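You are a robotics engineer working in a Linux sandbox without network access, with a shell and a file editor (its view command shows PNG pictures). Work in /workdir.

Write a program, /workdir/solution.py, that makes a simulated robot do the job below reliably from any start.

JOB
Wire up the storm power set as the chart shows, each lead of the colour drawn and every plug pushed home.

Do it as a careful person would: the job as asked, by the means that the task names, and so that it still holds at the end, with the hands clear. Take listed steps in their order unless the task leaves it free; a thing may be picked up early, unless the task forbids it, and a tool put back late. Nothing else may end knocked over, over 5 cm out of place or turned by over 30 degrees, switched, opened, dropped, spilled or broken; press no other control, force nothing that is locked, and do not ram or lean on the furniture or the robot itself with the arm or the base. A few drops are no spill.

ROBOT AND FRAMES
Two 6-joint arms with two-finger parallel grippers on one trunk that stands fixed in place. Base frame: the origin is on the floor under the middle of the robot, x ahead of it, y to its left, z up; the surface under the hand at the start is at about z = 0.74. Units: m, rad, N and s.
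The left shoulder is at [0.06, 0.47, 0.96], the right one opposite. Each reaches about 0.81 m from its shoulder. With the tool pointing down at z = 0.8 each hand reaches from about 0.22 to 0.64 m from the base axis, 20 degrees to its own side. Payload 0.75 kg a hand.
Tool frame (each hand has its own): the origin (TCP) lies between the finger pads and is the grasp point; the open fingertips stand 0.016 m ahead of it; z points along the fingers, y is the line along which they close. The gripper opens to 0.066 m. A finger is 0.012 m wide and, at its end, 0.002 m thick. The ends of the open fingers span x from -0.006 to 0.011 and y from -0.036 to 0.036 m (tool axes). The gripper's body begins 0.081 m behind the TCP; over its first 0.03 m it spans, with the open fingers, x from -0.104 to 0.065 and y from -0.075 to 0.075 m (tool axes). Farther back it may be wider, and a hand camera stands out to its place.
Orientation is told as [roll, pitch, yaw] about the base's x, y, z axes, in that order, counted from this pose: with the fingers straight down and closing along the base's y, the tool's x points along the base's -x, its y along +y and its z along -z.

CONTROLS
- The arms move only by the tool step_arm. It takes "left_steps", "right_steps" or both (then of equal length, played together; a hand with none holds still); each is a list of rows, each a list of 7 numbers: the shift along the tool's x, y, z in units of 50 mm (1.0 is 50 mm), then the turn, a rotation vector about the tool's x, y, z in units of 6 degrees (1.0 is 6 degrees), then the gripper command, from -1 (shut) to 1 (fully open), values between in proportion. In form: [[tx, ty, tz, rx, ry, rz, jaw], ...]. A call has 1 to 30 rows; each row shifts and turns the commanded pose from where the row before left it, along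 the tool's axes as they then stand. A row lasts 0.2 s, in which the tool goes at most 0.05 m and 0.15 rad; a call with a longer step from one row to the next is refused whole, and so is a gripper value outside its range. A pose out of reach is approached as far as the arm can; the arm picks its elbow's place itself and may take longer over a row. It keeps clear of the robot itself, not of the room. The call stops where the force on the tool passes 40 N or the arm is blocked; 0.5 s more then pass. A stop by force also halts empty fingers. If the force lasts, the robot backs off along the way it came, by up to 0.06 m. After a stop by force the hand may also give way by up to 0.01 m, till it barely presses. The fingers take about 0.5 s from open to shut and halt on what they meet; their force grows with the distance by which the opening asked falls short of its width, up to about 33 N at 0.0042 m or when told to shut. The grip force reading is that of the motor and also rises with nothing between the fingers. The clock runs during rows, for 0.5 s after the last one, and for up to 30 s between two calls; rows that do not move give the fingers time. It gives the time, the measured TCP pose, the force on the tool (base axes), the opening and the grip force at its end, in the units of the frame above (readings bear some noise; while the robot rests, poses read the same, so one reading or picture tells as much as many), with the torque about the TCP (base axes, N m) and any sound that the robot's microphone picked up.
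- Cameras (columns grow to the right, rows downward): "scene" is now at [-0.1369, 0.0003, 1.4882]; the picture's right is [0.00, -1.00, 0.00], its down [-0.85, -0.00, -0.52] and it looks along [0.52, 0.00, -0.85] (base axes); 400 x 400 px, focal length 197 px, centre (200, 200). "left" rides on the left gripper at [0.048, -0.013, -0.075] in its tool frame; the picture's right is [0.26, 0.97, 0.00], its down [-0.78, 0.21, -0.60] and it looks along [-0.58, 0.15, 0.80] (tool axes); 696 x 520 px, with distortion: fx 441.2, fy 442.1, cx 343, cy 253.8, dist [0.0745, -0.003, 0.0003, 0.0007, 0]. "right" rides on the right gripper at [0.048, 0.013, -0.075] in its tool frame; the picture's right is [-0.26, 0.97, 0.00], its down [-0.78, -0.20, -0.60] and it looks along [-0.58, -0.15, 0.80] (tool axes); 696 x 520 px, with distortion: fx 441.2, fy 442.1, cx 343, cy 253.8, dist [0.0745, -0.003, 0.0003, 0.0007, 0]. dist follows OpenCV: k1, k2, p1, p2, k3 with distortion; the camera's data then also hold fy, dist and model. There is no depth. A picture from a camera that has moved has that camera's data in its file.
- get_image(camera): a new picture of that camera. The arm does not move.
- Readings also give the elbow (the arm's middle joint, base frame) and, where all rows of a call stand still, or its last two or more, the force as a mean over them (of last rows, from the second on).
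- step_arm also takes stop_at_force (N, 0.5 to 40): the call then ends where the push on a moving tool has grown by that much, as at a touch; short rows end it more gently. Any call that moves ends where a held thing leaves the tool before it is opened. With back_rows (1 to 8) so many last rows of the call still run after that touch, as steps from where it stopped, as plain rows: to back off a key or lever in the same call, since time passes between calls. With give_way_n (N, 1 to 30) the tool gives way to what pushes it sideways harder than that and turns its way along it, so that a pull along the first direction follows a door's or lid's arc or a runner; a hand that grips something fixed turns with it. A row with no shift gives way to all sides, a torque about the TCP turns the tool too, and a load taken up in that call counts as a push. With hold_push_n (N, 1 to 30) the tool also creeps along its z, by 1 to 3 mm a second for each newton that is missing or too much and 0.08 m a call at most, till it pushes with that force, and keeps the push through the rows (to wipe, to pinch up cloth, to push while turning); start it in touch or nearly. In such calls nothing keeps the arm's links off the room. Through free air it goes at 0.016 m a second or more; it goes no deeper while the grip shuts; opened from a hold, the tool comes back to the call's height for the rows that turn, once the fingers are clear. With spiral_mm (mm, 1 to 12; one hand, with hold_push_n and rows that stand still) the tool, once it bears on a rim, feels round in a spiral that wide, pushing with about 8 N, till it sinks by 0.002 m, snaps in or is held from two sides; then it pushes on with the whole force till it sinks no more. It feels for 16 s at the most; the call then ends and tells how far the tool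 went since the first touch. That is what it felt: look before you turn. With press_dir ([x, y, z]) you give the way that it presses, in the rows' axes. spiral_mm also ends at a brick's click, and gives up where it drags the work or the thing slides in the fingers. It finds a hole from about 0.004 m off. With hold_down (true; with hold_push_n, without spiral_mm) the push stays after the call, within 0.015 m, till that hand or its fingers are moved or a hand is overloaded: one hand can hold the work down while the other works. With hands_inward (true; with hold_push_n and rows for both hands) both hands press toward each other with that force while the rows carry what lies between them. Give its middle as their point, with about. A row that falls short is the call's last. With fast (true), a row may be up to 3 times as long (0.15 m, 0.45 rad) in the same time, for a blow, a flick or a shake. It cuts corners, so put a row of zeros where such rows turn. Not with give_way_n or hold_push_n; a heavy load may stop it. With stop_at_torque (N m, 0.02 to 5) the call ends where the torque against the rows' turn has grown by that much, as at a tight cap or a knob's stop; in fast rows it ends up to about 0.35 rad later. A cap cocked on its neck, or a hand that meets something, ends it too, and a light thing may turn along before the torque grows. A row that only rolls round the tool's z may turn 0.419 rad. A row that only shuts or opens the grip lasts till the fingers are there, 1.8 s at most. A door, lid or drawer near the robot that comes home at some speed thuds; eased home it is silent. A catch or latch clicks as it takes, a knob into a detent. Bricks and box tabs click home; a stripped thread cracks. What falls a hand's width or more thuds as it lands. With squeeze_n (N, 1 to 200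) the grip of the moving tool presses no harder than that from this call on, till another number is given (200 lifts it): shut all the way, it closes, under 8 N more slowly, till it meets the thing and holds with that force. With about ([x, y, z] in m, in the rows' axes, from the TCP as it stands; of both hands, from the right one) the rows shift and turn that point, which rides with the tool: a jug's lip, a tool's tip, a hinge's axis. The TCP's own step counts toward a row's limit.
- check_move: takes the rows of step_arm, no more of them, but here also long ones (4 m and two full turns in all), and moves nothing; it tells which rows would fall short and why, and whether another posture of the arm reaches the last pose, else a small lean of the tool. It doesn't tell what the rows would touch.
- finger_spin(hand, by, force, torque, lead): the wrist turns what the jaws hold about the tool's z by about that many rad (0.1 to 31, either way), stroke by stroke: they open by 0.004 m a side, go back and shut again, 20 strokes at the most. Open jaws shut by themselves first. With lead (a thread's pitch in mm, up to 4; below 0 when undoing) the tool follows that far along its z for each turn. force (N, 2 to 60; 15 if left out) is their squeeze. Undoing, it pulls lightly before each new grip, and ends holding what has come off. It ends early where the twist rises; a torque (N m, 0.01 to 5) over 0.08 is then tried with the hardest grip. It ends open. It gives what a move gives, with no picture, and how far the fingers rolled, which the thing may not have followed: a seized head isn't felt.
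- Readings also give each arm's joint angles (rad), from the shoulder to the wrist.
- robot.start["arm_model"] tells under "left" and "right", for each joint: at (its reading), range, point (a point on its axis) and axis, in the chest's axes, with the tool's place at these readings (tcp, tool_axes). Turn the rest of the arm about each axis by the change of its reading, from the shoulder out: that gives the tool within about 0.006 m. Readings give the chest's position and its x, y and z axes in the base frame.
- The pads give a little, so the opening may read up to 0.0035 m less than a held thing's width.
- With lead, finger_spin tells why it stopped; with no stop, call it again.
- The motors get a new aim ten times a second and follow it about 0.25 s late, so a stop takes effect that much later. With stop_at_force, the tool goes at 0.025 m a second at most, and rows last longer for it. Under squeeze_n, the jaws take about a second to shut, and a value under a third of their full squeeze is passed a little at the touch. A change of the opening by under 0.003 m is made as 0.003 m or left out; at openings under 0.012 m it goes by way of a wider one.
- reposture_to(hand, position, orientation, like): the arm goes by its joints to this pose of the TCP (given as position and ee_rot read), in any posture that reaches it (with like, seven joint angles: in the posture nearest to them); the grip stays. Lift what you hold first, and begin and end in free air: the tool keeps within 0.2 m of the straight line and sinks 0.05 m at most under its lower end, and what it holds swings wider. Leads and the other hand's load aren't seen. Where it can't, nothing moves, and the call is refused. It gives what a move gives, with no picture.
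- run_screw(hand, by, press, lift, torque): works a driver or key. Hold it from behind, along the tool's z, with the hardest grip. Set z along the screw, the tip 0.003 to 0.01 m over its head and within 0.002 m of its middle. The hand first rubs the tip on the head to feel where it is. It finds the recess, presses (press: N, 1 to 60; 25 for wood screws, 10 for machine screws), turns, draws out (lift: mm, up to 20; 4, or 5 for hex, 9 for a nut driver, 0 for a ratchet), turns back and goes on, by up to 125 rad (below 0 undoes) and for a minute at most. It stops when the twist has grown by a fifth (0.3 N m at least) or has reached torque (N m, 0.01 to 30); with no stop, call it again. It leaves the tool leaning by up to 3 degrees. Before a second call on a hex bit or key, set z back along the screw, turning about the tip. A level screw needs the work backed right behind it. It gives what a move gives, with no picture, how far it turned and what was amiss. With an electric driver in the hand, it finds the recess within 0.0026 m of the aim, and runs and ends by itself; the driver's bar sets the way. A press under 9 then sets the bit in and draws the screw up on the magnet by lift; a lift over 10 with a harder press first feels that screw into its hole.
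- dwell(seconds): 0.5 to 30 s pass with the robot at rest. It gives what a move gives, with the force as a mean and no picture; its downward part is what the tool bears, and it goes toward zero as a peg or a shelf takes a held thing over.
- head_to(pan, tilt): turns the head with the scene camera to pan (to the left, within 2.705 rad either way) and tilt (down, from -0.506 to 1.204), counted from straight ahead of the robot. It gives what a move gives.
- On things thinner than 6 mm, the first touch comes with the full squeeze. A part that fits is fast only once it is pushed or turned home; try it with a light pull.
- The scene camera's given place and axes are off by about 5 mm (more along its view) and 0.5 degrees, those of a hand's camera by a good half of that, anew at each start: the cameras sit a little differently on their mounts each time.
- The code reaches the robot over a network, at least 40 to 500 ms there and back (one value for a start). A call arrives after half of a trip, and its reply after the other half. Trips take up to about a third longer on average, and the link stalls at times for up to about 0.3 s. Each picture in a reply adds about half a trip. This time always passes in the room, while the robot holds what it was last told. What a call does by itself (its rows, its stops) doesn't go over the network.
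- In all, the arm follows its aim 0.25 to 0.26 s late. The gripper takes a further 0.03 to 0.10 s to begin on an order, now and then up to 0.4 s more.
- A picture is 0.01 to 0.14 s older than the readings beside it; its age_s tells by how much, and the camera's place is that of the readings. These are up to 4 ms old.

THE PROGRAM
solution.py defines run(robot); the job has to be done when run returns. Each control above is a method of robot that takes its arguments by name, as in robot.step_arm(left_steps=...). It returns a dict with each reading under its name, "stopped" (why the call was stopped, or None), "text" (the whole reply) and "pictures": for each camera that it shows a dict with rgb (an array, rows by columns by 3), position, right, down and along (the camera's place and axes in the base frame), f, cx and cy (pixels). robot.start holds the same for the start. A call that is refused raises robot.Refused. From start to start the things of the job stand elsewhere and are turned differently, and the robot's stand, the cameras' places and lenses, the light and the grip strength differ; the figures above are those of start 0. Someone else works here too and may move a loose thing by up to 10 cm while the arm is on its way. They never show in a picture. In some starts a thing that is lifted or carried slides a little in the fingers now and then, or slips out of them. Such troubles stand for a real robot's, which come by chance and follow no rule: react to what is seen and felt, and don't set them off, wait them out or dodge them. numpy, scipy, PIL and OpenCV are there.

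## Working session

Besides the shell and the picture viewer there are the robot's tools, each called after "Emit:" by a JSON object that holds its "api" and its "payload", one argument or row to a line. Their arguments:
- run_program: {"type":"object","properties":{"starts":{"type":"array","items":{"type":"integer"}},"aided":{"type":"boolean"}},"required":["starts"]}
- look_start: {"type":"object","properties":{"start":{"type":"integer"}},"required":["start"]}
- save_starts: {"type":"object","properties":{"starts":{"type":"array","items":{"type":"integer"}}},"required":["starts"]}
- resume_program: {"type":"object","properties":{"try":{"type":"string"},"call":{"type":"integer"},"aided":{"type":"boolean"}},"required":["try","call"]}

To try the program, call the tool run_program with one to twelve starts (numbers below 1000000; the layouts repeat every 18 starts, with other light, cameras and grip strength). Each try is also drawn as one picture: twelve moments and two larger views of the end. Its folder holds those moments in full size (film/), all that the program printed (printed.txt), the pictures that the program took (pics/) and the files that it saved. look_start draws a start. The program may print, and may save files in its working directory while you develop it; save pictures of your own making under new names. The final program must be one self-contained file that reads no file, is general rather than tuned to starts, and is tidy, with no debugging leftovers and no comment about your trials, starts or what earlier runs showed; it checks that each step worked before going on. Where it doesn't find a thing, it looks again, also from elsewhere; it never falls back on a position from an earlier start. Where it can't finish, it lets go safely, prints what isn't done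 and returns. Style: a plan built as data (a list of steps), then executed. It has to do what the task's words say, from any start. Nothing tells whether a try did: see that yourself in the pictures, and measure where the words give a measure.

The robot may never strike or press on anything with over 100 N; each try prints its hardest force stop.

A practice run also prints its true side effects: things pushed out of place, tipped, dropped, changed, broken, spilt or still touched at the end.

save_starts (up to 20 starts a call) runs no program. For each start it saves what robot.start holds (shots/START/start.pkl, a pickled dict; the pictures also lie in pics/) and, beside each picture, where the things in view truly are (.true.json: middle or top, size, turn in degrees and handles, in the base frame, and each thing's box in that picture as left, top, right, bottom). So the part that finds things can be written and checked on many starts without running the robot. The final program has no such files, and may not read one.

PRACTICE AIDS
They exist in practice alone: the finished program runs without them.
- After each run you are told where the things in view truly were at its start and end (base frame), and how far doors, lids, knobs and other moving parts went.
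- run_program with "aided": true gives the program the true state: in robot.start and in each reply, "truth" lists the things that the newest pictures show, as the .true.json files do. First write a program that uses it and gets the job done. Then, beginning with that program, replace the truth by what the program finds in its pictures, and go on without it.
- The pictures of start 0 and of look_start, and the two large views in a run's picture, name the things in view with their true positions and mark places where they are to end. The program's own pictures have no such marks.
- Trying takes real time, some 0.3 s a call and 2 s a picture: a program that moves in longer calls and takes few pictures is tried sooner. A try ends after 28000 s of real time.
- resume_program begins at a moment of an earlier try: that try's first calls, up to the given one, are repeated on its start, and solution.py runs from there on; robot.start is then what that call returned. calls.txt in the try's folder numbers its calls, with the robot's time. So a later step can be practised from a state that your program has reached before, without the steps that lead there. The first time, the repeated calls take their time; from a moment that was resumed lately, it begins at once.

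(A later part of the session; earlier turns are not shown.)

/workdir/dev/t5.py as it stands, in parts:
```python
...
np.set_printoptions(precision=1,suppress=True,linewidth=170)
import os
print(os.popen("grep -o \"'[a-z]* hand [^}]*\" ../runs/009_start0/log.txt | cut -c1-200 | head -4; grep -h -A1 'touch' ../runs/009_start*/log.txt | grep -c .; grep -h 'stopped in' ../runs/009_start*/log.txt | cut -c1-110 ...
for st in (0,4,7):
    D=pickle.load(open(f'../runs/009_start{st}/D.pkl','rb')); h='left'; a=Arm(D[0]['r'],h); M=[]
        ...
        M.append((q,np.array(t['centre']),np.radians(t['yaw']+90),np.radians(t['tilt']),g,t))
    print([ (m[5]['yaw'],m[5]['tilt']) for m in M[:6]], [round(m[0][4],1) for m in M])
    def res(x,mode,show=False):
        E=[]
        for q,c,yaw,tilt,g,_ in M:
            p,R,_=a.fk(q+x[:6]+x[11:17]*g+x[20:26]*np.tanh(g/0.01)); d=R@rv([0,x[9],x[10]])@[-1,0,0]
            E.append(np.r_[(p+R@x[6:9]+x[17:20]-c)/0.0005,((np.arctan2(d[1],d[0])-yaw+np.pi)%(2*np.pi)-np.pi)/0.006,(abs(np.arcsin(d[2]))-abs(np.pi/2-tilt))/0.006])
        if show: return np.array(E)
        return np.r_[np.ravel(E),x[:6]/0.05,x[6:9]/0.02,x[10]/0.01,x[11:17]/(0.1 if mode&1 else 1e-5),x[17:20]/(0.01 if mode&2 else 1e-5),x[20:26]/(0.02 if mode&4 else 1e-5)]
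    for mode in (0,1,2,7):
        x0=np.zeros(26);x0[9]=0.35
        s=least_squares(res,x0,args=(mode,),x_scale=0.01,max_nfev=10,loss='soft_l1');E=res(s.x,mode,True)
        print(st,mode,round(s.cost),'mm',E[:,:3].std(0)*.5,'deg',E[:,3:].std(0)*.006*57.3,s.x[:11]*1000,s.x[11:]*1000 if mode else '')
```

```bash
cd /workdir/dev; python3 - <<'EOF'
s=open('t5.py').read()
s=s[:s.index("print(os.popen")]+s[s.index("for st in (0,4,7)"):]
s=s.replace("    print([ (m[5]['yaw'],m[5]['tilt']) for m in M[:6]], [round(m[0][4],1) for m in M])\n","")
s=s.replace("for mode in (0,1,2,7):","for mode in (0,3,7):").replace("s=least_squares(res,x0,args=(mode,),x_scale=0.01,max_nfev=10,loss='soft_l1')","s=least_squares(res,x0,args=(mode,),x_scale='jac',max_nfev=12)")
s=s.replace("(abs(np.arcsin(d[2]))-abs(np.pi/2-tilt))/0.006","(np.arcsin(d[2])-(tilt-np.pi/2)*SG)/0.006").replace("import os","SG=1")
s+="""
    if st==4:
        for m,e in list(zip(M,E))[::2]: print(m[0].round(2),m[4]*100,e*[.5,.5,.5,.34,.34])
"""
open('t5.py','w').write(s)
EOF
export OPENBLAS_NUM_THREADS=1; time python3 t5.py
```

```text
0 0 2924 mm [1.  1.6 1.4] deg [2.2 2.9] [  5.3   1.7 -16.1 -22.5  44.6   4.5   0.6   2.1  18.2 285.8  -0.2] 
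0 3 2541 mm [0.4 0.4 1.3] deg [2.2 2.9] [ 10.9 -36.3  13.4 -18.9  44.6   8.9   0.3   0.4  13.8 283.3  -0.4] [  -0.   -50.6   32.1 -207.8    7.9   -2.7    9.1    0.1   -5.8    0.     0.    -0.     0.    -0.    -0. ]
0 7 2509 mm [0.5 0.6 1.3] deg [2.2 2.9] [ 11.1 -34.7  11.8 -19.   44.2   6.6   0.9   0.4  13.8 287.1  -0.3] [  -0.   -57.1   35.3 -486.9   97.6   -2.7    9.     0.4   -6.4    0.     5.6   -1.9   14.2   -1.6  -10.7]
4 0 4515 mm [2.7 3.  2.1] deg [3.8 0.9] [-46.6  -1.3 -18.5  88.3  58.5 -24.8  -4.6   1.4  20.1 370.8   1. ] 
4 3 3852 mm [2.6 2.5 1.6] deg [3.7 0.7] [-33.2 -30.2  17.5  93.6  60.9 -16.6  -4.9  -0.3  14.1 371.2   0.7] [ -0.  -31.8  71.3 290.7 -76.8   2.8  10.6   2.3  -6.8  -0.    0.   -0.    0.    0.    0. ]
4 7 3801 mm [2.6 2.5 1.5] deg [3.6 0.7] [-32.2 -25.8  14.8  94.3  60.5 -15.3  -4.1  -0.5  14.5 374.4   0.6] [ -0.  -31.7  73.  -73.  -84.    2.7  10.5   2.8  -6.6   0.    4.1  -2.4  17.2   2.4  10.8]
[ 0.7  0.3  2.   0.4  0.7 -1.2] [ -0.  -37.9 -24.6   2.3  -1.2   0. ] [ 0.1 -0.8 -0.5  1.6 -0.6]
[ 0.5  0.3  2.1  0.4  0.8 -1.8] [ -0.  -35.7 -22.1   2.5   0.6   0. ] [-0.3 -0.7 -0.2  0.7 -1. ]
[-0.1  0.4  2.1  0.7  0.9 -2.3] [ -0.  -34.3 -16.5   3.6   4.1   0. ] [ 1.8 -0.4  0.9  2.  -0.5]
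[ 0.7 -0.1  2.5 -0.2  0.6  0.2] [  0.  -25.7 -21.9  -0.8  -1.9   0. ] [ 0.6  1.8 -1.1  1.  -0.2]
[ 0.8  0.4  1.7 -0.1  1.   0.9] [  0.  -42.9 -26.7  -0.8  -0.8   0. ] [ 2.4  0.7 -1.1 -0.  -0.2]
[ 0.9  0.5  1.9 -0.7  0.7  1.6] [ -0.  -42.3 -23.1  -3.4   0.6   0. ] [ 2.9  1.3 -1.1 -0.  -0.4]
[ 0.5 -0.1  2.8 -0.6  0.   0.5] [  0.  -22.4 -18.3  -0.1  -4.2   0. ] [ 0.2  2.1  2.1  0.8 -0.4]
[ 0.4 -0.   2.7  0.3  0.1 -0.6] [  0.  -23.4 -18.8   0.2  -4.    0. ] [-0.8  3.9 -1.9  0.8 -1.1]
[ 0.6  0.2  2.1  0.4  0.3 -0.9] [  0.  -40.9 -28.6   1.   -5.6   0. ] [ 0.6  0.4 -0.6 -0.7 -0.6]
[ 0.7  0.3  2.1  2.9  0.1 -3.1] [  0.  -43.8 -28.6   0.2   8.4   0. ] [ 1.   1.4 -1.1 -2.7 -0.7]
[ 0.5  0.2  2.   3.  -0.4 -2.5] [  0.  -41.3 -28.3  -0.7   5.2   0. ] [ 0.1  0.1  0.6  1.6 -0.1]
[ 0.5 -0.1  2.5  2.7 -0.5 -1.7] [ -0.  -28.  -24.9  -1.7   2.8   0. ] [ 0.2 -0.7  0.1 -0.6 -0.1]
[ 1.1  0.3  2.2  2.  -0.8 -0.6] [ -0.  -33.7 -20.3  -5.   -5.1   0. ] [ 0.7 -0.5 -0.9  4.1  0.2]
[ 0.7  0.5  1.7  2.3 -0.3 -2.1] [  0.  -51.4 -31.6  -2.3   3.9   0. ] [ 0.6  0.  -0.2  2.1 -0.4]
[ 0.8  0.4  1.6  2.8 -0.7 -3. ] [  0.  -49.7 -32.3  -2.3   4.4   0. ] [ 2.   0.9  0.9 -1.9 -1.1]
[ 0.8 -0.1  2.3  2.7 -0.3 -3. ] [  0.  -34.8 -31.   -1.4   5.8   0. ] [-0.9 -0.9 -0.6 -4.1 -1.3]
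[ 0.5 -0.1  2.5  2.6  0.1 -3.1] [  0.  -31.7 -27.6   0.5   7.6   0. ] [-2.5 -1.1 -1.2 -6.7 -0.5]
[ 0.6 -0.1  2.5  2.7  0.1 -3.1] [  0.  -32.1 -27.9   0.2   7.6   0. ] [ 3.5  3.8  2.9 -4.7 -0.4]
[ 0.7 -0.2  2.4  2.8 -0.3 -2.4] [  0.  -31.8 -32.7  -1.2   6.7   0. ] [-3.5 -3.8 -0.3  3.8 -0.8]
[ 0.3 -0.2  2.4 -0.9 -0.2  1. ] [  0.  -35.5 -34.9   1.2  -7.2   0. ] [-1.4 -0.8  2.6 10.8  0.1]
[-0.5  0.3  2.2 -1.8 -0.9  0.5] [  0.  -33.6 -19.6   5.4  -6.9   0. ] [ 1.1  1.2  1.9 -8.2 -1. ]
7 0 1428 mm [0.5 0.8 0.8] deg [2.7 0.4] [ -4.5   1.4  -4.3  -1.   17.   -3.4  -4.    0.2  15.3 327.3   0.1] 
7 3 1294 mm [0.3 0.4 0.5] deg [2.6 0.4] [  1.4  18.3  -2.2  -1.6  14.8   2.2  -3.7   0.1  14.1 321.1  -0.1] [ -0.   32.6 -15.5  23.1  -3.9   1.9   4.2   0.2   2.7   0.   -0.    0.   -0.    0.    0. ]
7 7 1266 mm [0.5 0.4 0.6] deg [2.6 0.4] [  1.8  19.5  -7.7  -2.   14.4   1.8  -3.9   0.1  14.5 319.2  -0.1] [  0.   40.3 -25.3 347.4 -22.5   1.8   4.1   0.4   3.5  -0.   -3.1  -2.4 -12.8   0.2   7. ]
real	0m28.023s
user	0m27.445s
sys	0m0.157s
```

```bash
cd /workdir; ls; ls dev runs; cat dev/hdr.py
```

```text
dev
pics
runs
shots
solution.py
start0
v
dev:
disc.py
discs.pkl
geo.py
hdr.py
kin.py
mont.py
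t1.py
t2.py
t3.py
t4.py
t5.py

runs:
002_start0
003_start0
003_start13
003_start6
004_start0
005_start0
006_start0
006_start20
006_start40
007_start0
007_start14
007_start4
007_start7
008_start0
008_start4
008_start7
009_start0
009_start4
009_start7
import numpy as np, time, os, pickle
from scipy.spatial.transform import Rotation as Rot
def P(*a):
    with open('log.txt','a') as f: print(*a,file=f)
R0=np.diag([-1.,1,-1])
def rot(rpy): return Rot.from_euler('xyz',rpy).as_matrix()@R0
def rows_to(p,R,p1,R1,jaw,step=0.045,ang=0.14,hold=1):
    rv=Rot.from_matrix(R.T@R1).as_rotvec()
    n=int(max(1,np.ceil(np.linalg.norm(p1-p)/step),np.ceil(np.linalg.norm(rv)/ang)))
    rows=[]
    for i in range(n):
        Ri=R@Rot.from_rotvec(rv*i/n).as_matrix()
        rows.append([float(x) for x in list(Ri.T@(p1-p)/n/0.05)+list(rv/n/np.radians(6))+[jaw]])
    return rows+[[0,0,0,0,0,0,jaw]]*hold
class X:
    def __init__(s,robot):
        s.robot=robot; r=robot.start; s.r=r; s.log=[]
        s.st={h:(np.array(r[h+'_position']),rot(r[h+'_ee_rot'])) for h in('left','right')}
        s.jaw={'left':1,'right':1}; s.keys=set(r)|{'truth','left_mean force','right_mean force',"left joints allow a turn about the tool's z of","right joints allow a turn about the tool's z of"}
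    def go(s,left=None,right=None,**kw):
        R={}
        mv={k:kw.pop(k) for k in ('step','ang','hold') if k in kw}
        for h,a in (('left',left),('right',right)):
            if a is None: continue
            p=np.array(a[0],float);Q=rot(a[1]) if np.ndim(a[1])==1 else a[1]
            if len(a)>2: s.jaw[h]=a[2]
            R[h]=rows_to(*s.st[h],p,Q,s.jaw[h],**mv); s.st[h]=(p,Q)
        n=max(map(len,R.values()))
        for h in R: R[h]+= [[0,0,0,0,0,0,s.jaw[h]]]*(n-len(R[h]))
        for i in range(0,n,30):
            r=s.robot.step_arm(**{h+'_steps':R[h][i:i+30] for h in R},**kw)
        s.r=r
        for h in R:
            P('GO',h[0],s.st[h][0].round(4),'->',r[h+'_position'],r[h+'_ee_rot'],'F',r[h+'_contact_force'],'w',r[h+'_grip_width'],r[h+'_finger_force'],'t',r['clock'],r['stopped'],{k:v for k,v in r.items() if k not in s.keys})
        return r
    def pic(s,c,tag=''):
        r=s.robot.get_image(camera=c)
        s.log.append(dict(cam=c,tag=tag,pic=r['pictures'][c],truth=r.get('truth'),read={k:v for k,v in s.r.items() if k not in('pictures','text')}))
        s.save(); P('PIC',len(s.log)-1,c,tag); return r
    def save(s): pickle.dump(s.log,open('log.pkl','wb'))
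```

```bash
cd /workdir; cat dev/kin.py dev/geo.py dev/disc.py dev/mont.py; cat dev/t4.py
```

```text
from geo import *
R0=np.diag([-1.,1,-1])
def rot(rpy): return Rot.from_euler('xyz',rpy).as_matrix()@R0
IDX=[0,1,3,4,5,6]
def rv(w): return cv2.Rodrigues(np.asarray(w,float))[0]
def lg(R): return Rot.from_matrix(R).as_rotvec()
class Arm:
    def __init__(s,start,h):
        m=start['arm_model'][h]; C=np.array(start['chest axes']).T; o=np.array(start['chest position'])
        s.at=np.array(m['at'])[IDX]; s.rng=np.array(m['range'])[IDX]
        s.pt=np.array(m['point'])[IDX]@C.T+o; s.ax=np.array(m['axis'])[IDX]@C.T; s.ax/=np.linalg.norm(s.ax,axis=1)[:,None]
        s.p=C@m['tcp']+o; u,_,v=np.linalg.svd(C@np.array(m['tool_axes']).T); s.R=u@v
    def fk(s,q):
        R=np.eye(3);t=np.zeros(3);P=[];A=[]
        for p,a,d in zip(s.pt,s.ax,q-s.at):
            P.append(R@p+t);A.append(R@a);Q=rv(a*d);t=t+R@(p-Q@p);R=R@Q
        p=R@s.p+t;P=np.array(P);A=np.array(A)
        return p,R@s.R,np.vstack([np.cross(A,p-P).T,A.T])
    def ik(s,p,R,q):
        q=np.array(q,float)
        for i in range(30):
            p0,Q,J=s.fk(q);e=np.r_[p-p0,lg(R@Q.T)]
            if np.abs(e).max()<1e-7:break
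            q+=np.linalg.solve(J.T@J+1e-6*np.eye(6),J.T@e).clip(-.3,.3)
        return q
def start_of(n): return pickle.load(open(f'/workdir/shots/{n}/start.pkl','rb'))
import numpy as np, cv2, pickle, json
from scipy.spatial.transform import Rotation as Rot
class Cam:
    def __init__(s,p,R=None,t=None):
        s.p=p; s.R=np.array([p['right'],p['down'],p['along']],float).T if R is None else R
        u,_,vt=np.linalg.svd(s.R); s.R=u@vt
        s.t=np.array(p['position'],float) if t is None else t
        s.K=np.array([[p['f'],0,p['cx']],[0,p.get('fy',p['f']),p['cy']],[0,0,1.]])
        s.d=np.array(p.get('dist',[0]*5),float)
    def proj(s,X):
        X=np.asarray(X,float); c=(X-s.t)@s.R
        z=np.maximum(c[...,2],1e-3);x=c[...,0]/z;y=c[...,1]/z;r=np.minimum(x*x+y*y,4);k1,k2,p1,p2,k3=s.d
        g=1+k1*r+k2*r*r
        xd=x*g+2*p1*x*y+p2*(r+2*x*x); yd=y*g+p1*(r+2*y*y)+2*p2*x*y
        return np.stack([s.K[0,0]*xd+s.K[0,2],s.K[1,1]*yd+s.K[1,2]],-1)
    def ray(s,uv):
        uv=np.asarray(uv,float);n=cv2.undistortPoints(uv.reshape(-1,1,2),s.K,s.d).reshape(uv.shape)
        d=np.concatenate([n,np.ones(n.shape[:-1]+(1,))],-1)@s.R.T
        return d/np.linalg.norm(d,axis=-1,keepdims=True)
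    def onz(s,uv,z):
        d=s.ray(uv); return s.t+d*((z-s.t[2])/d[...,2])[...,None]
def warp(cam,img,o,ex,ey,w,h):
    g=np.asarray(o)+np.arange(w)[None,:,None]*np.asarray(ex)+np.arange(h)[:,None,None]*np.asarray(ey)
    uv=cam.proj(g).astype('float32')
    return cv2.remap(img,uv[...,0],uv[...,1],cv2.INTER_CUBIC)
import sys; sys.path.insert(0,'/workdir/dev')
from kin import *
from scipy.special import ndtr
from scipy.optimize import least_squares
COL=dict(red=(200,40,35),black=(35,35,35),white=(215,215,210),green=(55,150,65))
FACE=dict(solar=(160,162,158),lamp=(195,150,20),ctl=(40,65,115),fan=(205,200,195),bat=(45,45,48))
H=0.038
SOCK=[('solar',0.41,'red','b'),('solar',0.37,'black','b'),('lamp',0.22,'white','r'),
 ('ctl',0.10,'red','b'),('ctl',0.06,'black','b'),('ctl',0.02,'white','u'),('ctl',-0.02,'green','r'),('ctl',-0.06,'red','b'),('ctl',-0.10,'black','b'),
 ('fan',-0.22,'green','r'),('bat',-0.37,'red','b'),('bat',-0.41,'black','b')]
def sample(img,uv):
    sh=uv.shape[:-1]; u=uv.reshape(-1,2).astype('float32'); n=len(u); m=-n%1024
    u=np.vstack([u,np.zeros((m,2),'float32')]).reshape(-1,1024,2)
    return cv2.remap(img,u,None,cv2.INTER_LINEAR,borderMode=cv2.BORDER_CONSTANT).reshape((-1,)+img.shape[2:])[:n].reshape(sh+img.shape[2:])
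def regions(q,kind,s):
    r=np.hypot(q[...,0],q[...,1])
    if kind=='u': h=np.maximum(abs(q[...,0])-0.0068,abs(q[...,1])-0.003)
    else: h=r-(0.0025 if kind=='b' else 0.00325)
    a,b,c,d=ndtr(h/s),ndtr((h-0.0005)/s),ndtr((r-0.0105)/s),ndtr((r-0.0115)/s)
    return np.stack([1-a,b-c,a-b+c-d,d],-1)
def find(cam,img,c,col,face,kind,rng=0.03):
    px=0.0007; n=int(rng/px); m=19
    top=warp(cam,img,c+[0,(n+m)*px,(n+m)*px],[0,-px,0],[0,0,-px],2*(n+m)+1,2*(n+m)+1)
    g=np.stack(np.meshgrid(*[np.arange(-m,m+1)*px]*2),-1)
    T=np.sqrt(regions(g,kind,0.0006)@np.array([(15,15,15),COL[col],(215,215,210),FACE[face]])).astype('float32')
    top=np.sqrt(cv2.GaussianBlur(np.maximum(top,0),(0,0),0.7))
    sc=cv2.matchTemplate(top,T,cv2.TM_CCOEFF_NORMED); _,b,_,(i,j)=cv2.minMaxLoc(sc)
    return c+[0,(n-i)*px,(n-j)*px],b
def fitdisc(cam,img,c,kind):
    u=cam.proj(c); w=int(0.018*441/np.linalg.norm(c-cam.t)*1.3); x0,y0=np.maximum(u.astype(int)-w,0); v=img[y0:y0+2*w,x0:x0+2*w]
    if min(v.shape[:2])<10: return None
    d=cam.ray(np.stack(np.meshgrid(np.arange(v.shape[1])+x0,np.arange(v.shape[0])+y0),-1))
    def coords(p,d):
        Q=rv([0,p[3],p[4]]); t=(cam.t-c-p[:3])@Q; dd=d@Q
        return t[1:]-dd[...,1:]*(t[0]/dd[...,:1])
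    p=np.zeros(6); eps=np.array([2e-5]*3+[1e-3]*2+[.02]); pr=np.array([.02]*3+[.1]*2+[.3])
    for sig in (2.5,1.2,0,0):
        r=np.linalg.norm(coords(p,d),axis=-1); m=r<(0.015 if sig>2 else 0.013)
        if m.sum()<150: return None
        gm=np.maximum(np.hypot(*np.gradient(r))[m],1e-5); vv=(cv2.GaussianBlur(v,(0,0),sig) if sig else v)[m]; dm=d[m]; W=np.ones(len(dm))
        B_=lambda p: regions(coords(p,dm),kind,gm*np.hypot(sig,0.7*np.exp(p[5])))
        for it in range(4):
            B=B_(p); Bw=B*W[:,None]; G=np.linalg.solve(Bw.T@B+1e-3*np.eye(4),Bw.T); co=G@vv; e=vv-B@co
            Jm=np.stack([(B_(p+eps[k]*np.eye(6)[k])-B)@co/eps[k] for k in range(6)],-1).reshape(len(B),-1)
            Jm=(Jm-B@(G@Jm)).reshape(-1,3,6)
            en=np.linalg.norm(e,axis=1); W=1/(1+(en/25)**2)
            Jw=(Jm*W[:,None,None]).reshape(-1,6)/20**2
            A=Jw.T@Jm.reshape(-1,6)+np.diag(1/pr**2)
            p+=np.linalg.solve(A,Jw.T@e.ravel()-p/pr**2)
    return p,co,np.sqrt(np.mean(e**2)),1-np.sum(e**2)/np.sum((vv-vv.mean(0))**2),np.linalg.inv(A)[:5,:5]
def measure(L,X0,Y0,st):
    out=[]
    for i,l in enumerate(L):
        if l['cam']=='scene': continue
        cam=Cam(l['pic']); img=l['pic']['rgb'].astype('float32')
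        for k,(dev,y,col,kind) in enumerate(SOCK):
            c=np.array([X0,Y0+y,0.74+H]); u=cam.proj(c)
            if not(20<u[0]<676 and 20<u[1]<500) or np.linalg.norm(c-cam.t)>0.4 or (c-cam.t)@cam.R[:,2]<0.03: continue
            c,sc=find(cam,img,c,col,dev,kind,0.035)
            if sc<0.7: continue
            f=fitdisc(cam,img,c,kind)
            if f is None: continue
            p,co,rms,r2,C=f
            if r2>0.9:
                cc=c+p[:3]; n=rv([0,p[3],p[4]])[:,0]
                out.append(dict(st=st,i=i,k=k,h=l['cam'],c=cc,n=n,p=p,co=co,rms=rms,r2=r2,C=C,sc=sc,cam=(cam.R,cam.t),read=l['read']))
    return out
if __name__=='__main__':
  out=[]
  for st,(X0,Y0) in {0:(0.546,0.0),6:(0.50,-0.145),13:(0.51,-0.10)}.items():
    o=measure(pickle.load(open(f'../runs/003_start{st}/log.pkl','rb')),X0,Y0,st); out+=o; print(st,len(o))
    if st==0:
      for a in o: print(a['i'],a['h'][0],a['k'],round(a['sc'],2),round(a['r2'],3),a['c'].round(4),np.degrees(a['p'][3:5]).round(1),(np.sqrt(np.diag(a['C']))*1000).round(1))
  pickle.dump(out,open('discs.pkl','wb'))
import sys,pickle,cv2,numpy as np
# usage: mont.py run idx,idx.. [x0,y0,w,h] [scale] [cols]
L=pickle.load(open(f'/workdir/runs/{sys.argv[1]}/log.pkl','rb'))
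idx=[int(i) for i in sys.argv[2].split(',')]
x0,y0,w,h=map(int,sys.argv[3].split(',')) if len(sys.argv)>3 else (0,0,696,520)
sc=float(sys.argv[4]) if len(sys.argv)>4 else 1; cols=int(sys.argv[5]) if len(sys.argv)>5 else 2
ims=[]
for i in idx:
    im=L[i]['pic']['rgb'][:,:,::-1]
    im=im[::-1,::-1][y0:y0+h,x0:x0+w] if L[i]['cam']!='scene' else cv2.resize(im[50:230,70:330],(w,h),interpolation=cv2.INTER_CUBIC)
    im=cv2.resize((255*(im/255.)**0.8).astype('uint8'),None,fx=sc,fy=sc,interpolation=cv2.INTER_CUBIC if sc>1 else cv2.INTER_AREA)
    cv2.putText(im,f"{i} {L[i]['tag']}",(3,14),0,0.5,(0,255,255),1); ims.append(im)
while len(ims)%cols: ims.append(ims[0]*0)
cv2.imwrite('/workdir/v/a.png',np.vstack([np.hstack(ims[j:j+cols]) for j in range(0,len(ims),cols)]))
from disc import *
np.set_printoptions(precision=1,suppress=True,linewidth=170)
O=pickle.load(open('discs.pkl','rb'))
STS=[0,6,13]; S0={0:(0.546,0.0),6:(0.50,-0.145),13:(0.51,-0.10)}
arms={(s,h):Arm(start_of(s),h) for s in STS for h in('left','right')}
for o in O:
    h=o['h'];r=o['read'];a=arms[o['st'],h]; R,t=o['cam']
    q=a.ik(np.array(r[h+'_position']),rot(r[h+'_ee_rot']),np.array(r[h+'_joint angles'])[IDX])
    o['q']=q; o['p0'],o['R0'],o['J']=a.fk(q)
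    o['cl']=((o['c']-t)*1.006+t-o['p0'])@o['R0']; o['nl']=o['n']@o['R0']
    o['g']=o['J'][2]-0.08*np.cross(o['J'][3:].T,o['R0'][:,2])[:,2]
devs=['solar','lamp','fan','bat']
def res(x,mode,show=False):
    E=[];g=x[:5]; sag=x[5:11]
    for o in O:
        si=STS.index(o['st']); sp=x[11+si*27:11+si*27+27]; ap=sp[3:15] if o['h']=='left' else sp[15:27]
        dev,y,_,_=SOCK[o['k']]; y=y+(g[1+devs.index(dev)] if dev!='ctl' else 0)
        c=np.array([S0[o['st']][0]+sp[0]-sp[2]*y,S0[o['st']][1]+sp[1]+y,0.74+H+g[0]]); n=np.array([1,sp[2],0])
        p,R,_=arms[o['st'],o['h']].fk(o['q']+ap[:6]+sag*o['g'])
        Rm=rv(ap[9:12])
        e=np.r_[(p+R@(Rm@o['cl']+ap[6:9])-c)/0.001,(R@Rm@o['nl']-n)[1:]/0.005]; E.append(e)
    E=np.array(E)
    if show: return E
    pr=[x[:5]/0.02,sag/(0.05 if mode&1 else 1e-5)]
    for si in range(3):
        sp=x[11+si*27:11+si*27+27]; pr.append(sp[:3]/[.05,.05,.02])
        for ap in (sp[3:15],sp[15:27]): pr.append(ap/np.r_[[0.05]*6,[0.003]*3,[0.05 if mode&2 else 0.005]*3])
    return np.concatenate([E.ravel()]+pr)
for mode in (0,1,3):
    s=least_squares(res,np.zeros(11+81),args=(mode,),x_scale=0.01,max_nfev=8); x=s.x
    E=res(x,mode,True); print('mode',mode,'cost',s.cost,'rms mm',E[:,:3].std(0),'deg',E[:,3:].std(0)*.005*57.3,'g',x[:5]*1000,'sag',x[5:11]*1000)
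    for si in range(3):
        sp=x[11+si*27:11+si*27+27]*1000; print('  ',sp[:3],sp[3:15],'\n        ',sp[15:27])
```

```bash
cd /workdir; cat solution.py | sed -n 40,200p; cat dev/t5.py; cat shots/0/pics/*scene*.true.json | head -c 3500; ls shots/0 shots/0/pics
```

```text
    def save(s): pickle.dump(s.log,open('log.pkl','wb'))
def J(w): return w/0.033-1
def run(robot):
    x=X(robot); D=[]; rng=np.random.default_rng(2); H=('left','right'); sg={'left':1,'right':-1}
    def rec(tag,r): D.append(dict(tag=tag,cmd={h:(x.st[h][0].copy(),x.st[h][1].copy()) for h in x.st},r={k:v for k,v in r.items() if k not in('pictures','text')}))
    def sync(h,p,rpy):
        r=robot.reposture_to(hand=h,position=[float(v) for v in p],orientation=[float(v) for v in rpy]); x.st[h]=(np.array(p),rot(rpy)); return r
    rec('start',robot.start)
    for h in H: sync(h,[0.30,0.45*sg[h],1.0],[0,0,0])
    T=x.pic('scene')['truth']; G={}
    x.go(left=([0.33,0.22,0.90],[0,0,-1.4]),right=([0.33,-0.29,0.90],[0,0,1.4]))
    L=min([t for t in T if t['name']=='black lead'],key=lambda t:t['centre'][1])
    b,a=sorted(sorted(L['corners'],key=lambda c:-c[1])[:2]); w=np.arctan2(a[1]-b[1],a[0]-b[0])
    T=T+[dict(name='black plug',centre=[a[0]-0.026*np.sin(w),a[1]+0.026*np.cos(w),0.746],yaw=np.degrees(w))]
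    T=[t for t in T if not(t['name']=='black plug' and t['centre'][1]>0)]
    for h,n in (('left','red plug'),('right','black plug')):
        t=max([t for t in T if t['name']==n and t['centre'][1]*sg[h]>0],key=lambda t:t['centre'][0])
        psi=np.radians(t['yaw']+90); psi=(psi+np.pi)%(2*np.pi)-np.pi; d=np.array([np.cos(psi),np.sin(psi),0]); R=rot([0,-0.35,psi])
        G[h]=(np.array(t['centre'])-0.004*d-R[:,2]*0.009,R,psi)
    x.go(**{h:(G[h][0]+[0,0,0.10],G[h][1],J(0.04)) for h in H})
    for h in H: x.pic(h,'above')
    x.go(**{h:(G[h][0]+[0,0,0.02],G[h][1]) for h in H})
    for h in H: x.pic(h,'near')
    for h in H:
        r=x.go(**{h:(G[h][0]+[0,0,-0.025],G[h][1])},stop_at_force=6,step=0.005); x.st[h]=(np.r_[G[h][0][:2],r[h+'_position'][2]],G[h][1]); x.pic(h,'touch'); rec('touch'+h,r)
    x.go(**{h:(x.st[h][0],G[h][1],-1) for h in H},hold=3)
    for h in H: x.pic(h,'shut')
    x.go(**{h:(x.st[h][0]+[0,0,0.1],G[h][1]) for h in H})
    for h in H: x.pic(h,'lift'); rec('lift',robot.dwell(seconds=0.5))
    x.pic('scene')
    yaw=1.4
    for i in range(40):
        y=0.25+0.17*np.sin(i*0.7); px=0.35+0.07*np.sin(i*1.1); z=0.83+0.04*np.sin(i*2.3)
        yaw=0.9+1.1*np.cos(i*0.45); th=0.3+0.25*np.sin(i*0.9); ro=rng.normal()*0.05
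        if y<0.16: y=0.16
        r=x.go(left=([px,y,z],[ro,-th,-yaw]),right=([px,-y,z],[-ro,-th,yaw]),hold=2); rec('w',r)
        if i%10==9:
            for h in H: x.pic(h,'w')
        pickle.dump(D,open('D.pkl','wb'))
    pickle.dump(D,open('D.pkl','wb'))
from kin import *
from scipy.optimize import least_squares
np.set_printoptions(precision=1,suppress=True,linewidth=170)
SG=1
for st in (0,4,7):
    D=pickle.load(open(f'../runs/009_start{st}/D.pkl','rb')); h='left'; a=Arm(D[0]['r'],h); M=[]
    for d in D:
        if d['tag'] not in('w','lift'): continue
        r=d['r']; p=np.array(r[h+'_position'])
        t=min([t for t in r['truth'] if t['name']=='red plug'],key=lambda t:np.linalg.norm(t['centre']-p))
        q=a.ik(p,rot(r[h+'_ee_rot']),np.array(r[h+'_joint angles'])[IDX]); _,R,J=a.fk(q)
        g=J[2]-0.08*np.cross(J[3:].T,R[:,2])[:,2]
        M.append((q,np.array(t['centre']),np.radians(t['yaw']+90),np.radians(t['tilt']),g,t))
    def res(x,mode,show=False):
        E=[]
        for q,c,yaw,tilt,g,_ in M:
            p,R,_=a.fk(q+x[:6]+x[11:17]*g+x[20:26]*np.tanh(g/0.01)); d=R@rv([0,x[9],x[10]])@[-1,0,0]
            E.append(np.r_[(p+R@x[6:9]+x[17:20]-c)/0.0005,((np.arctan2(d[1],d[0])-yaw+np.pi)%(2*np.pi)-np.pi)/0.006,(np.arcsin(d[2])-(tilt-np.pi/2)*SG)/0.006])
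        if show: return np.array(E)
        return np.r_[np.ravel(E),x[:6]/0.05,x[6:9]/0.02,x[10]/0.01,x[11:17]/(0.1 if mode&1 else 1e-5),x[17:20]/(0.01 if mode&2 else 1e-5),x[20:26]/(0.02 if mode&4 else 1e-5)]
    for mode in (0,3,7):
        x0=np.zeros(26);x0[9]=0.35
        s=least_squares(res,x0,args=(mode,),x_scale='jac',max_nfev=12);E=res(s.x,mode,True)
        print(st,mode,round(s.cost),'mm',E[:,:3].std(0)*.5,'deg',E[:,3:].std(0)*.006*57.3,s.x[:11]*1000,s.x[11:]*1000 if mode else '')

    if st==4:
        for m,e in list(zip(M,E))[::2]: print(m[0].round(2),m[4]*100,e*[.5,.5,.5,.34,.34])
{"time_s": 0.0, "things": [{"name": "red lead", "centre": [0.294, 0.379, 0.742], "corners": [[0.356, 0.281, 0.746], [0.277, 0.475, 0.742], [0.247, 0.461, 0.742], [0.311, 0.264, 0.746]], "top_z": 0.746, "box": [86, 193, 137, 216]}, {"name": "red plug", "centre": [0.364, 0.257, 0.746], "size": [0.013, 0.013, 0.054], "yaw": -160.0, "tilt": 90, "foot_top_z": [0.74, 0.753], "box": [135, 189, 147, 194]}, {"name": "red plug", "centre": [0.319, 0.241, 0.746], "size": [0.013, 0.013, 0.054], "yaw": -160.0, "tilt": 90, "foot_top_z": [0.74, 0.753], "box": [137, 198, 149, 203]}, {"name": "green lead", "centre": [0.433, -0.106, 0.746], "corners": [[0.476, -0.023, 0.746], [0.429, -0.012, 0.746], [0.395, -0.164, 0.742], [0.444, -0.176, 0.749]], "top_z": 0.755, "box": [201, 172, 237, 188]}, {"name": "green plug", "centre": [0.434, 0.009, 0.746], "size": [0.013, 0.013, 0.048], "yaw": -13.0, "tilt": 90, "foot_top_z": [0.74, 0.753]}, {"name": "green plug", "centre": [0.481, -0.002, 0.746], "size": [0.013, 0.013, 0.048], "yaw": -13.0, "tilt": 90, "foot_top_z": [0.74, 0.753]}, {"name": "black lead", "centre": [0.476, 0.289, 0.742], "corners": [[0.501, 0.384, 0.742], [0.47, 0.385, 0.742], [0.437, 0.186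, 0.746], [0.482, 0.169, 0.746]], "top_z": 0.746, "box": [117, 167, 163, 179]}, {"name": "black plug", "centre": [0.473, 0.145, 0.746], "size": [0.013, 0.013, 0.054], "yaw": 159.0, "tilt": 90, "foot_top_z": [0.74, 0.753]}, {"name": "black plug", "centre": [0.428, 0.163, 0.746], "size": [0.013, 0.013, 0.054], "yaw": 159.0, "tilt": 90, "foot_top_z": [0.74, 0.753]}, {"name": "red lead", "centre": [0.52, -0.404, 0.742], "corners": [[0.535, -0.498, 0.742], [0.533, -0.282, 0.746], [0.492, -0.306, 0.746], [0.504, -0.501, 0.742]], "top_z": 0.746, "box": [255, 162, 300, 172]}, {"name": "red plug", "centre": [0.479, -0.285, 0.746], "size": [0.013, 0.013, 0.054], "yaw": 30.0, "tilt": 90, "foot_top_z": [0.74, 0.753]}, {"name": "red plug", "centre": [0.521, -0.26, 0.746], "size": [0.013, 0.013, 0.054], "yaw": 30.0, "tilt": 90, "foot_top_z": [0.74, 0.753]}, {"name": "white lead", "centre": [0.4, -0.034, 0.742], "corners": [[0.455, -0.113, 0.746], [0.389, 0.044, 0.742], [0.361, 0.036, 0.742], [0.41, -0.13, 0.746]], "top_z": 0.746, "box": [188, 176, 225, 194]}, {"name": "white plug", "centre": [0.463, -0.133, 0.746], "size": [0.013, 0.013, 0.048], "yaw": -159.0, "tilt": 90, "foot_top_z": [0.74, 0.753]}, {"name": "white plug", "centre": [0.418, -0.15, 0.746], "size": [0.016, 0.013, 0.047], "yaw": -160.0, "tilt": 90, "foot_top_z": [0.74, 0.753], "box": [225, 180, 235, 185]}, {"name": "black lead", "centre": [0.352, -0.366, 0.742], "corners": [[0.384, -0.459, 0.742], [0.355, -0.25, 0.746], [0.308, -0.259, 0.746], [0.352, -0.463, 0.742]], "top_z": 0.746, "box": [254, 187, 301, 203]}]}shots/0:
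pics
start.pkl

shots/0/pics:
000_left.json
000_left.png
000_left.true.json
000_right.json
000_right.png
000_right.true.json
000_scene.json
000_scene.png
000_scene.true.json
```

View /workdir/start0/pics/000_scene.png

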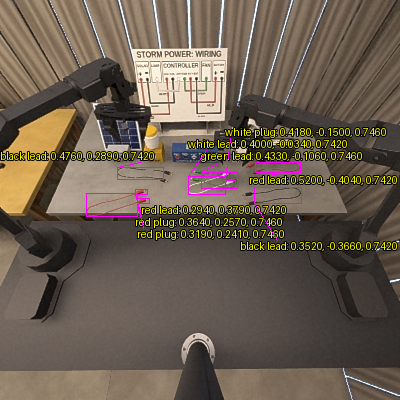

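```bash
cd /workdir; cat runs/009_start0/log.txt | grep PIC | head -30; python3 dev/mont.py 009_start0 1,2,3,4 0,0,696,520 1 2; cp v/a.png v/b.png; python3 dev/mont.py 009_start4 0 0,0,1040,720 1 1
```

```text
PIC 0 scene 
PIC 1 left above
PIC 2 right above
PIC 3 left near
PIC 4 right near
PIC 5 left touch
PIC 6 right touch
PIC 7 left shut
PIC 8 right shut
PIC 9 left lift
PIC 10 right lift
PIC 11 scene 
PIC 12 left w
PIC 13 right w
PIC 14 left w
PIC 15 right w
PIC 16 left w
PIC 17 right w
PIC 18 left w
PIC 19 right w
```

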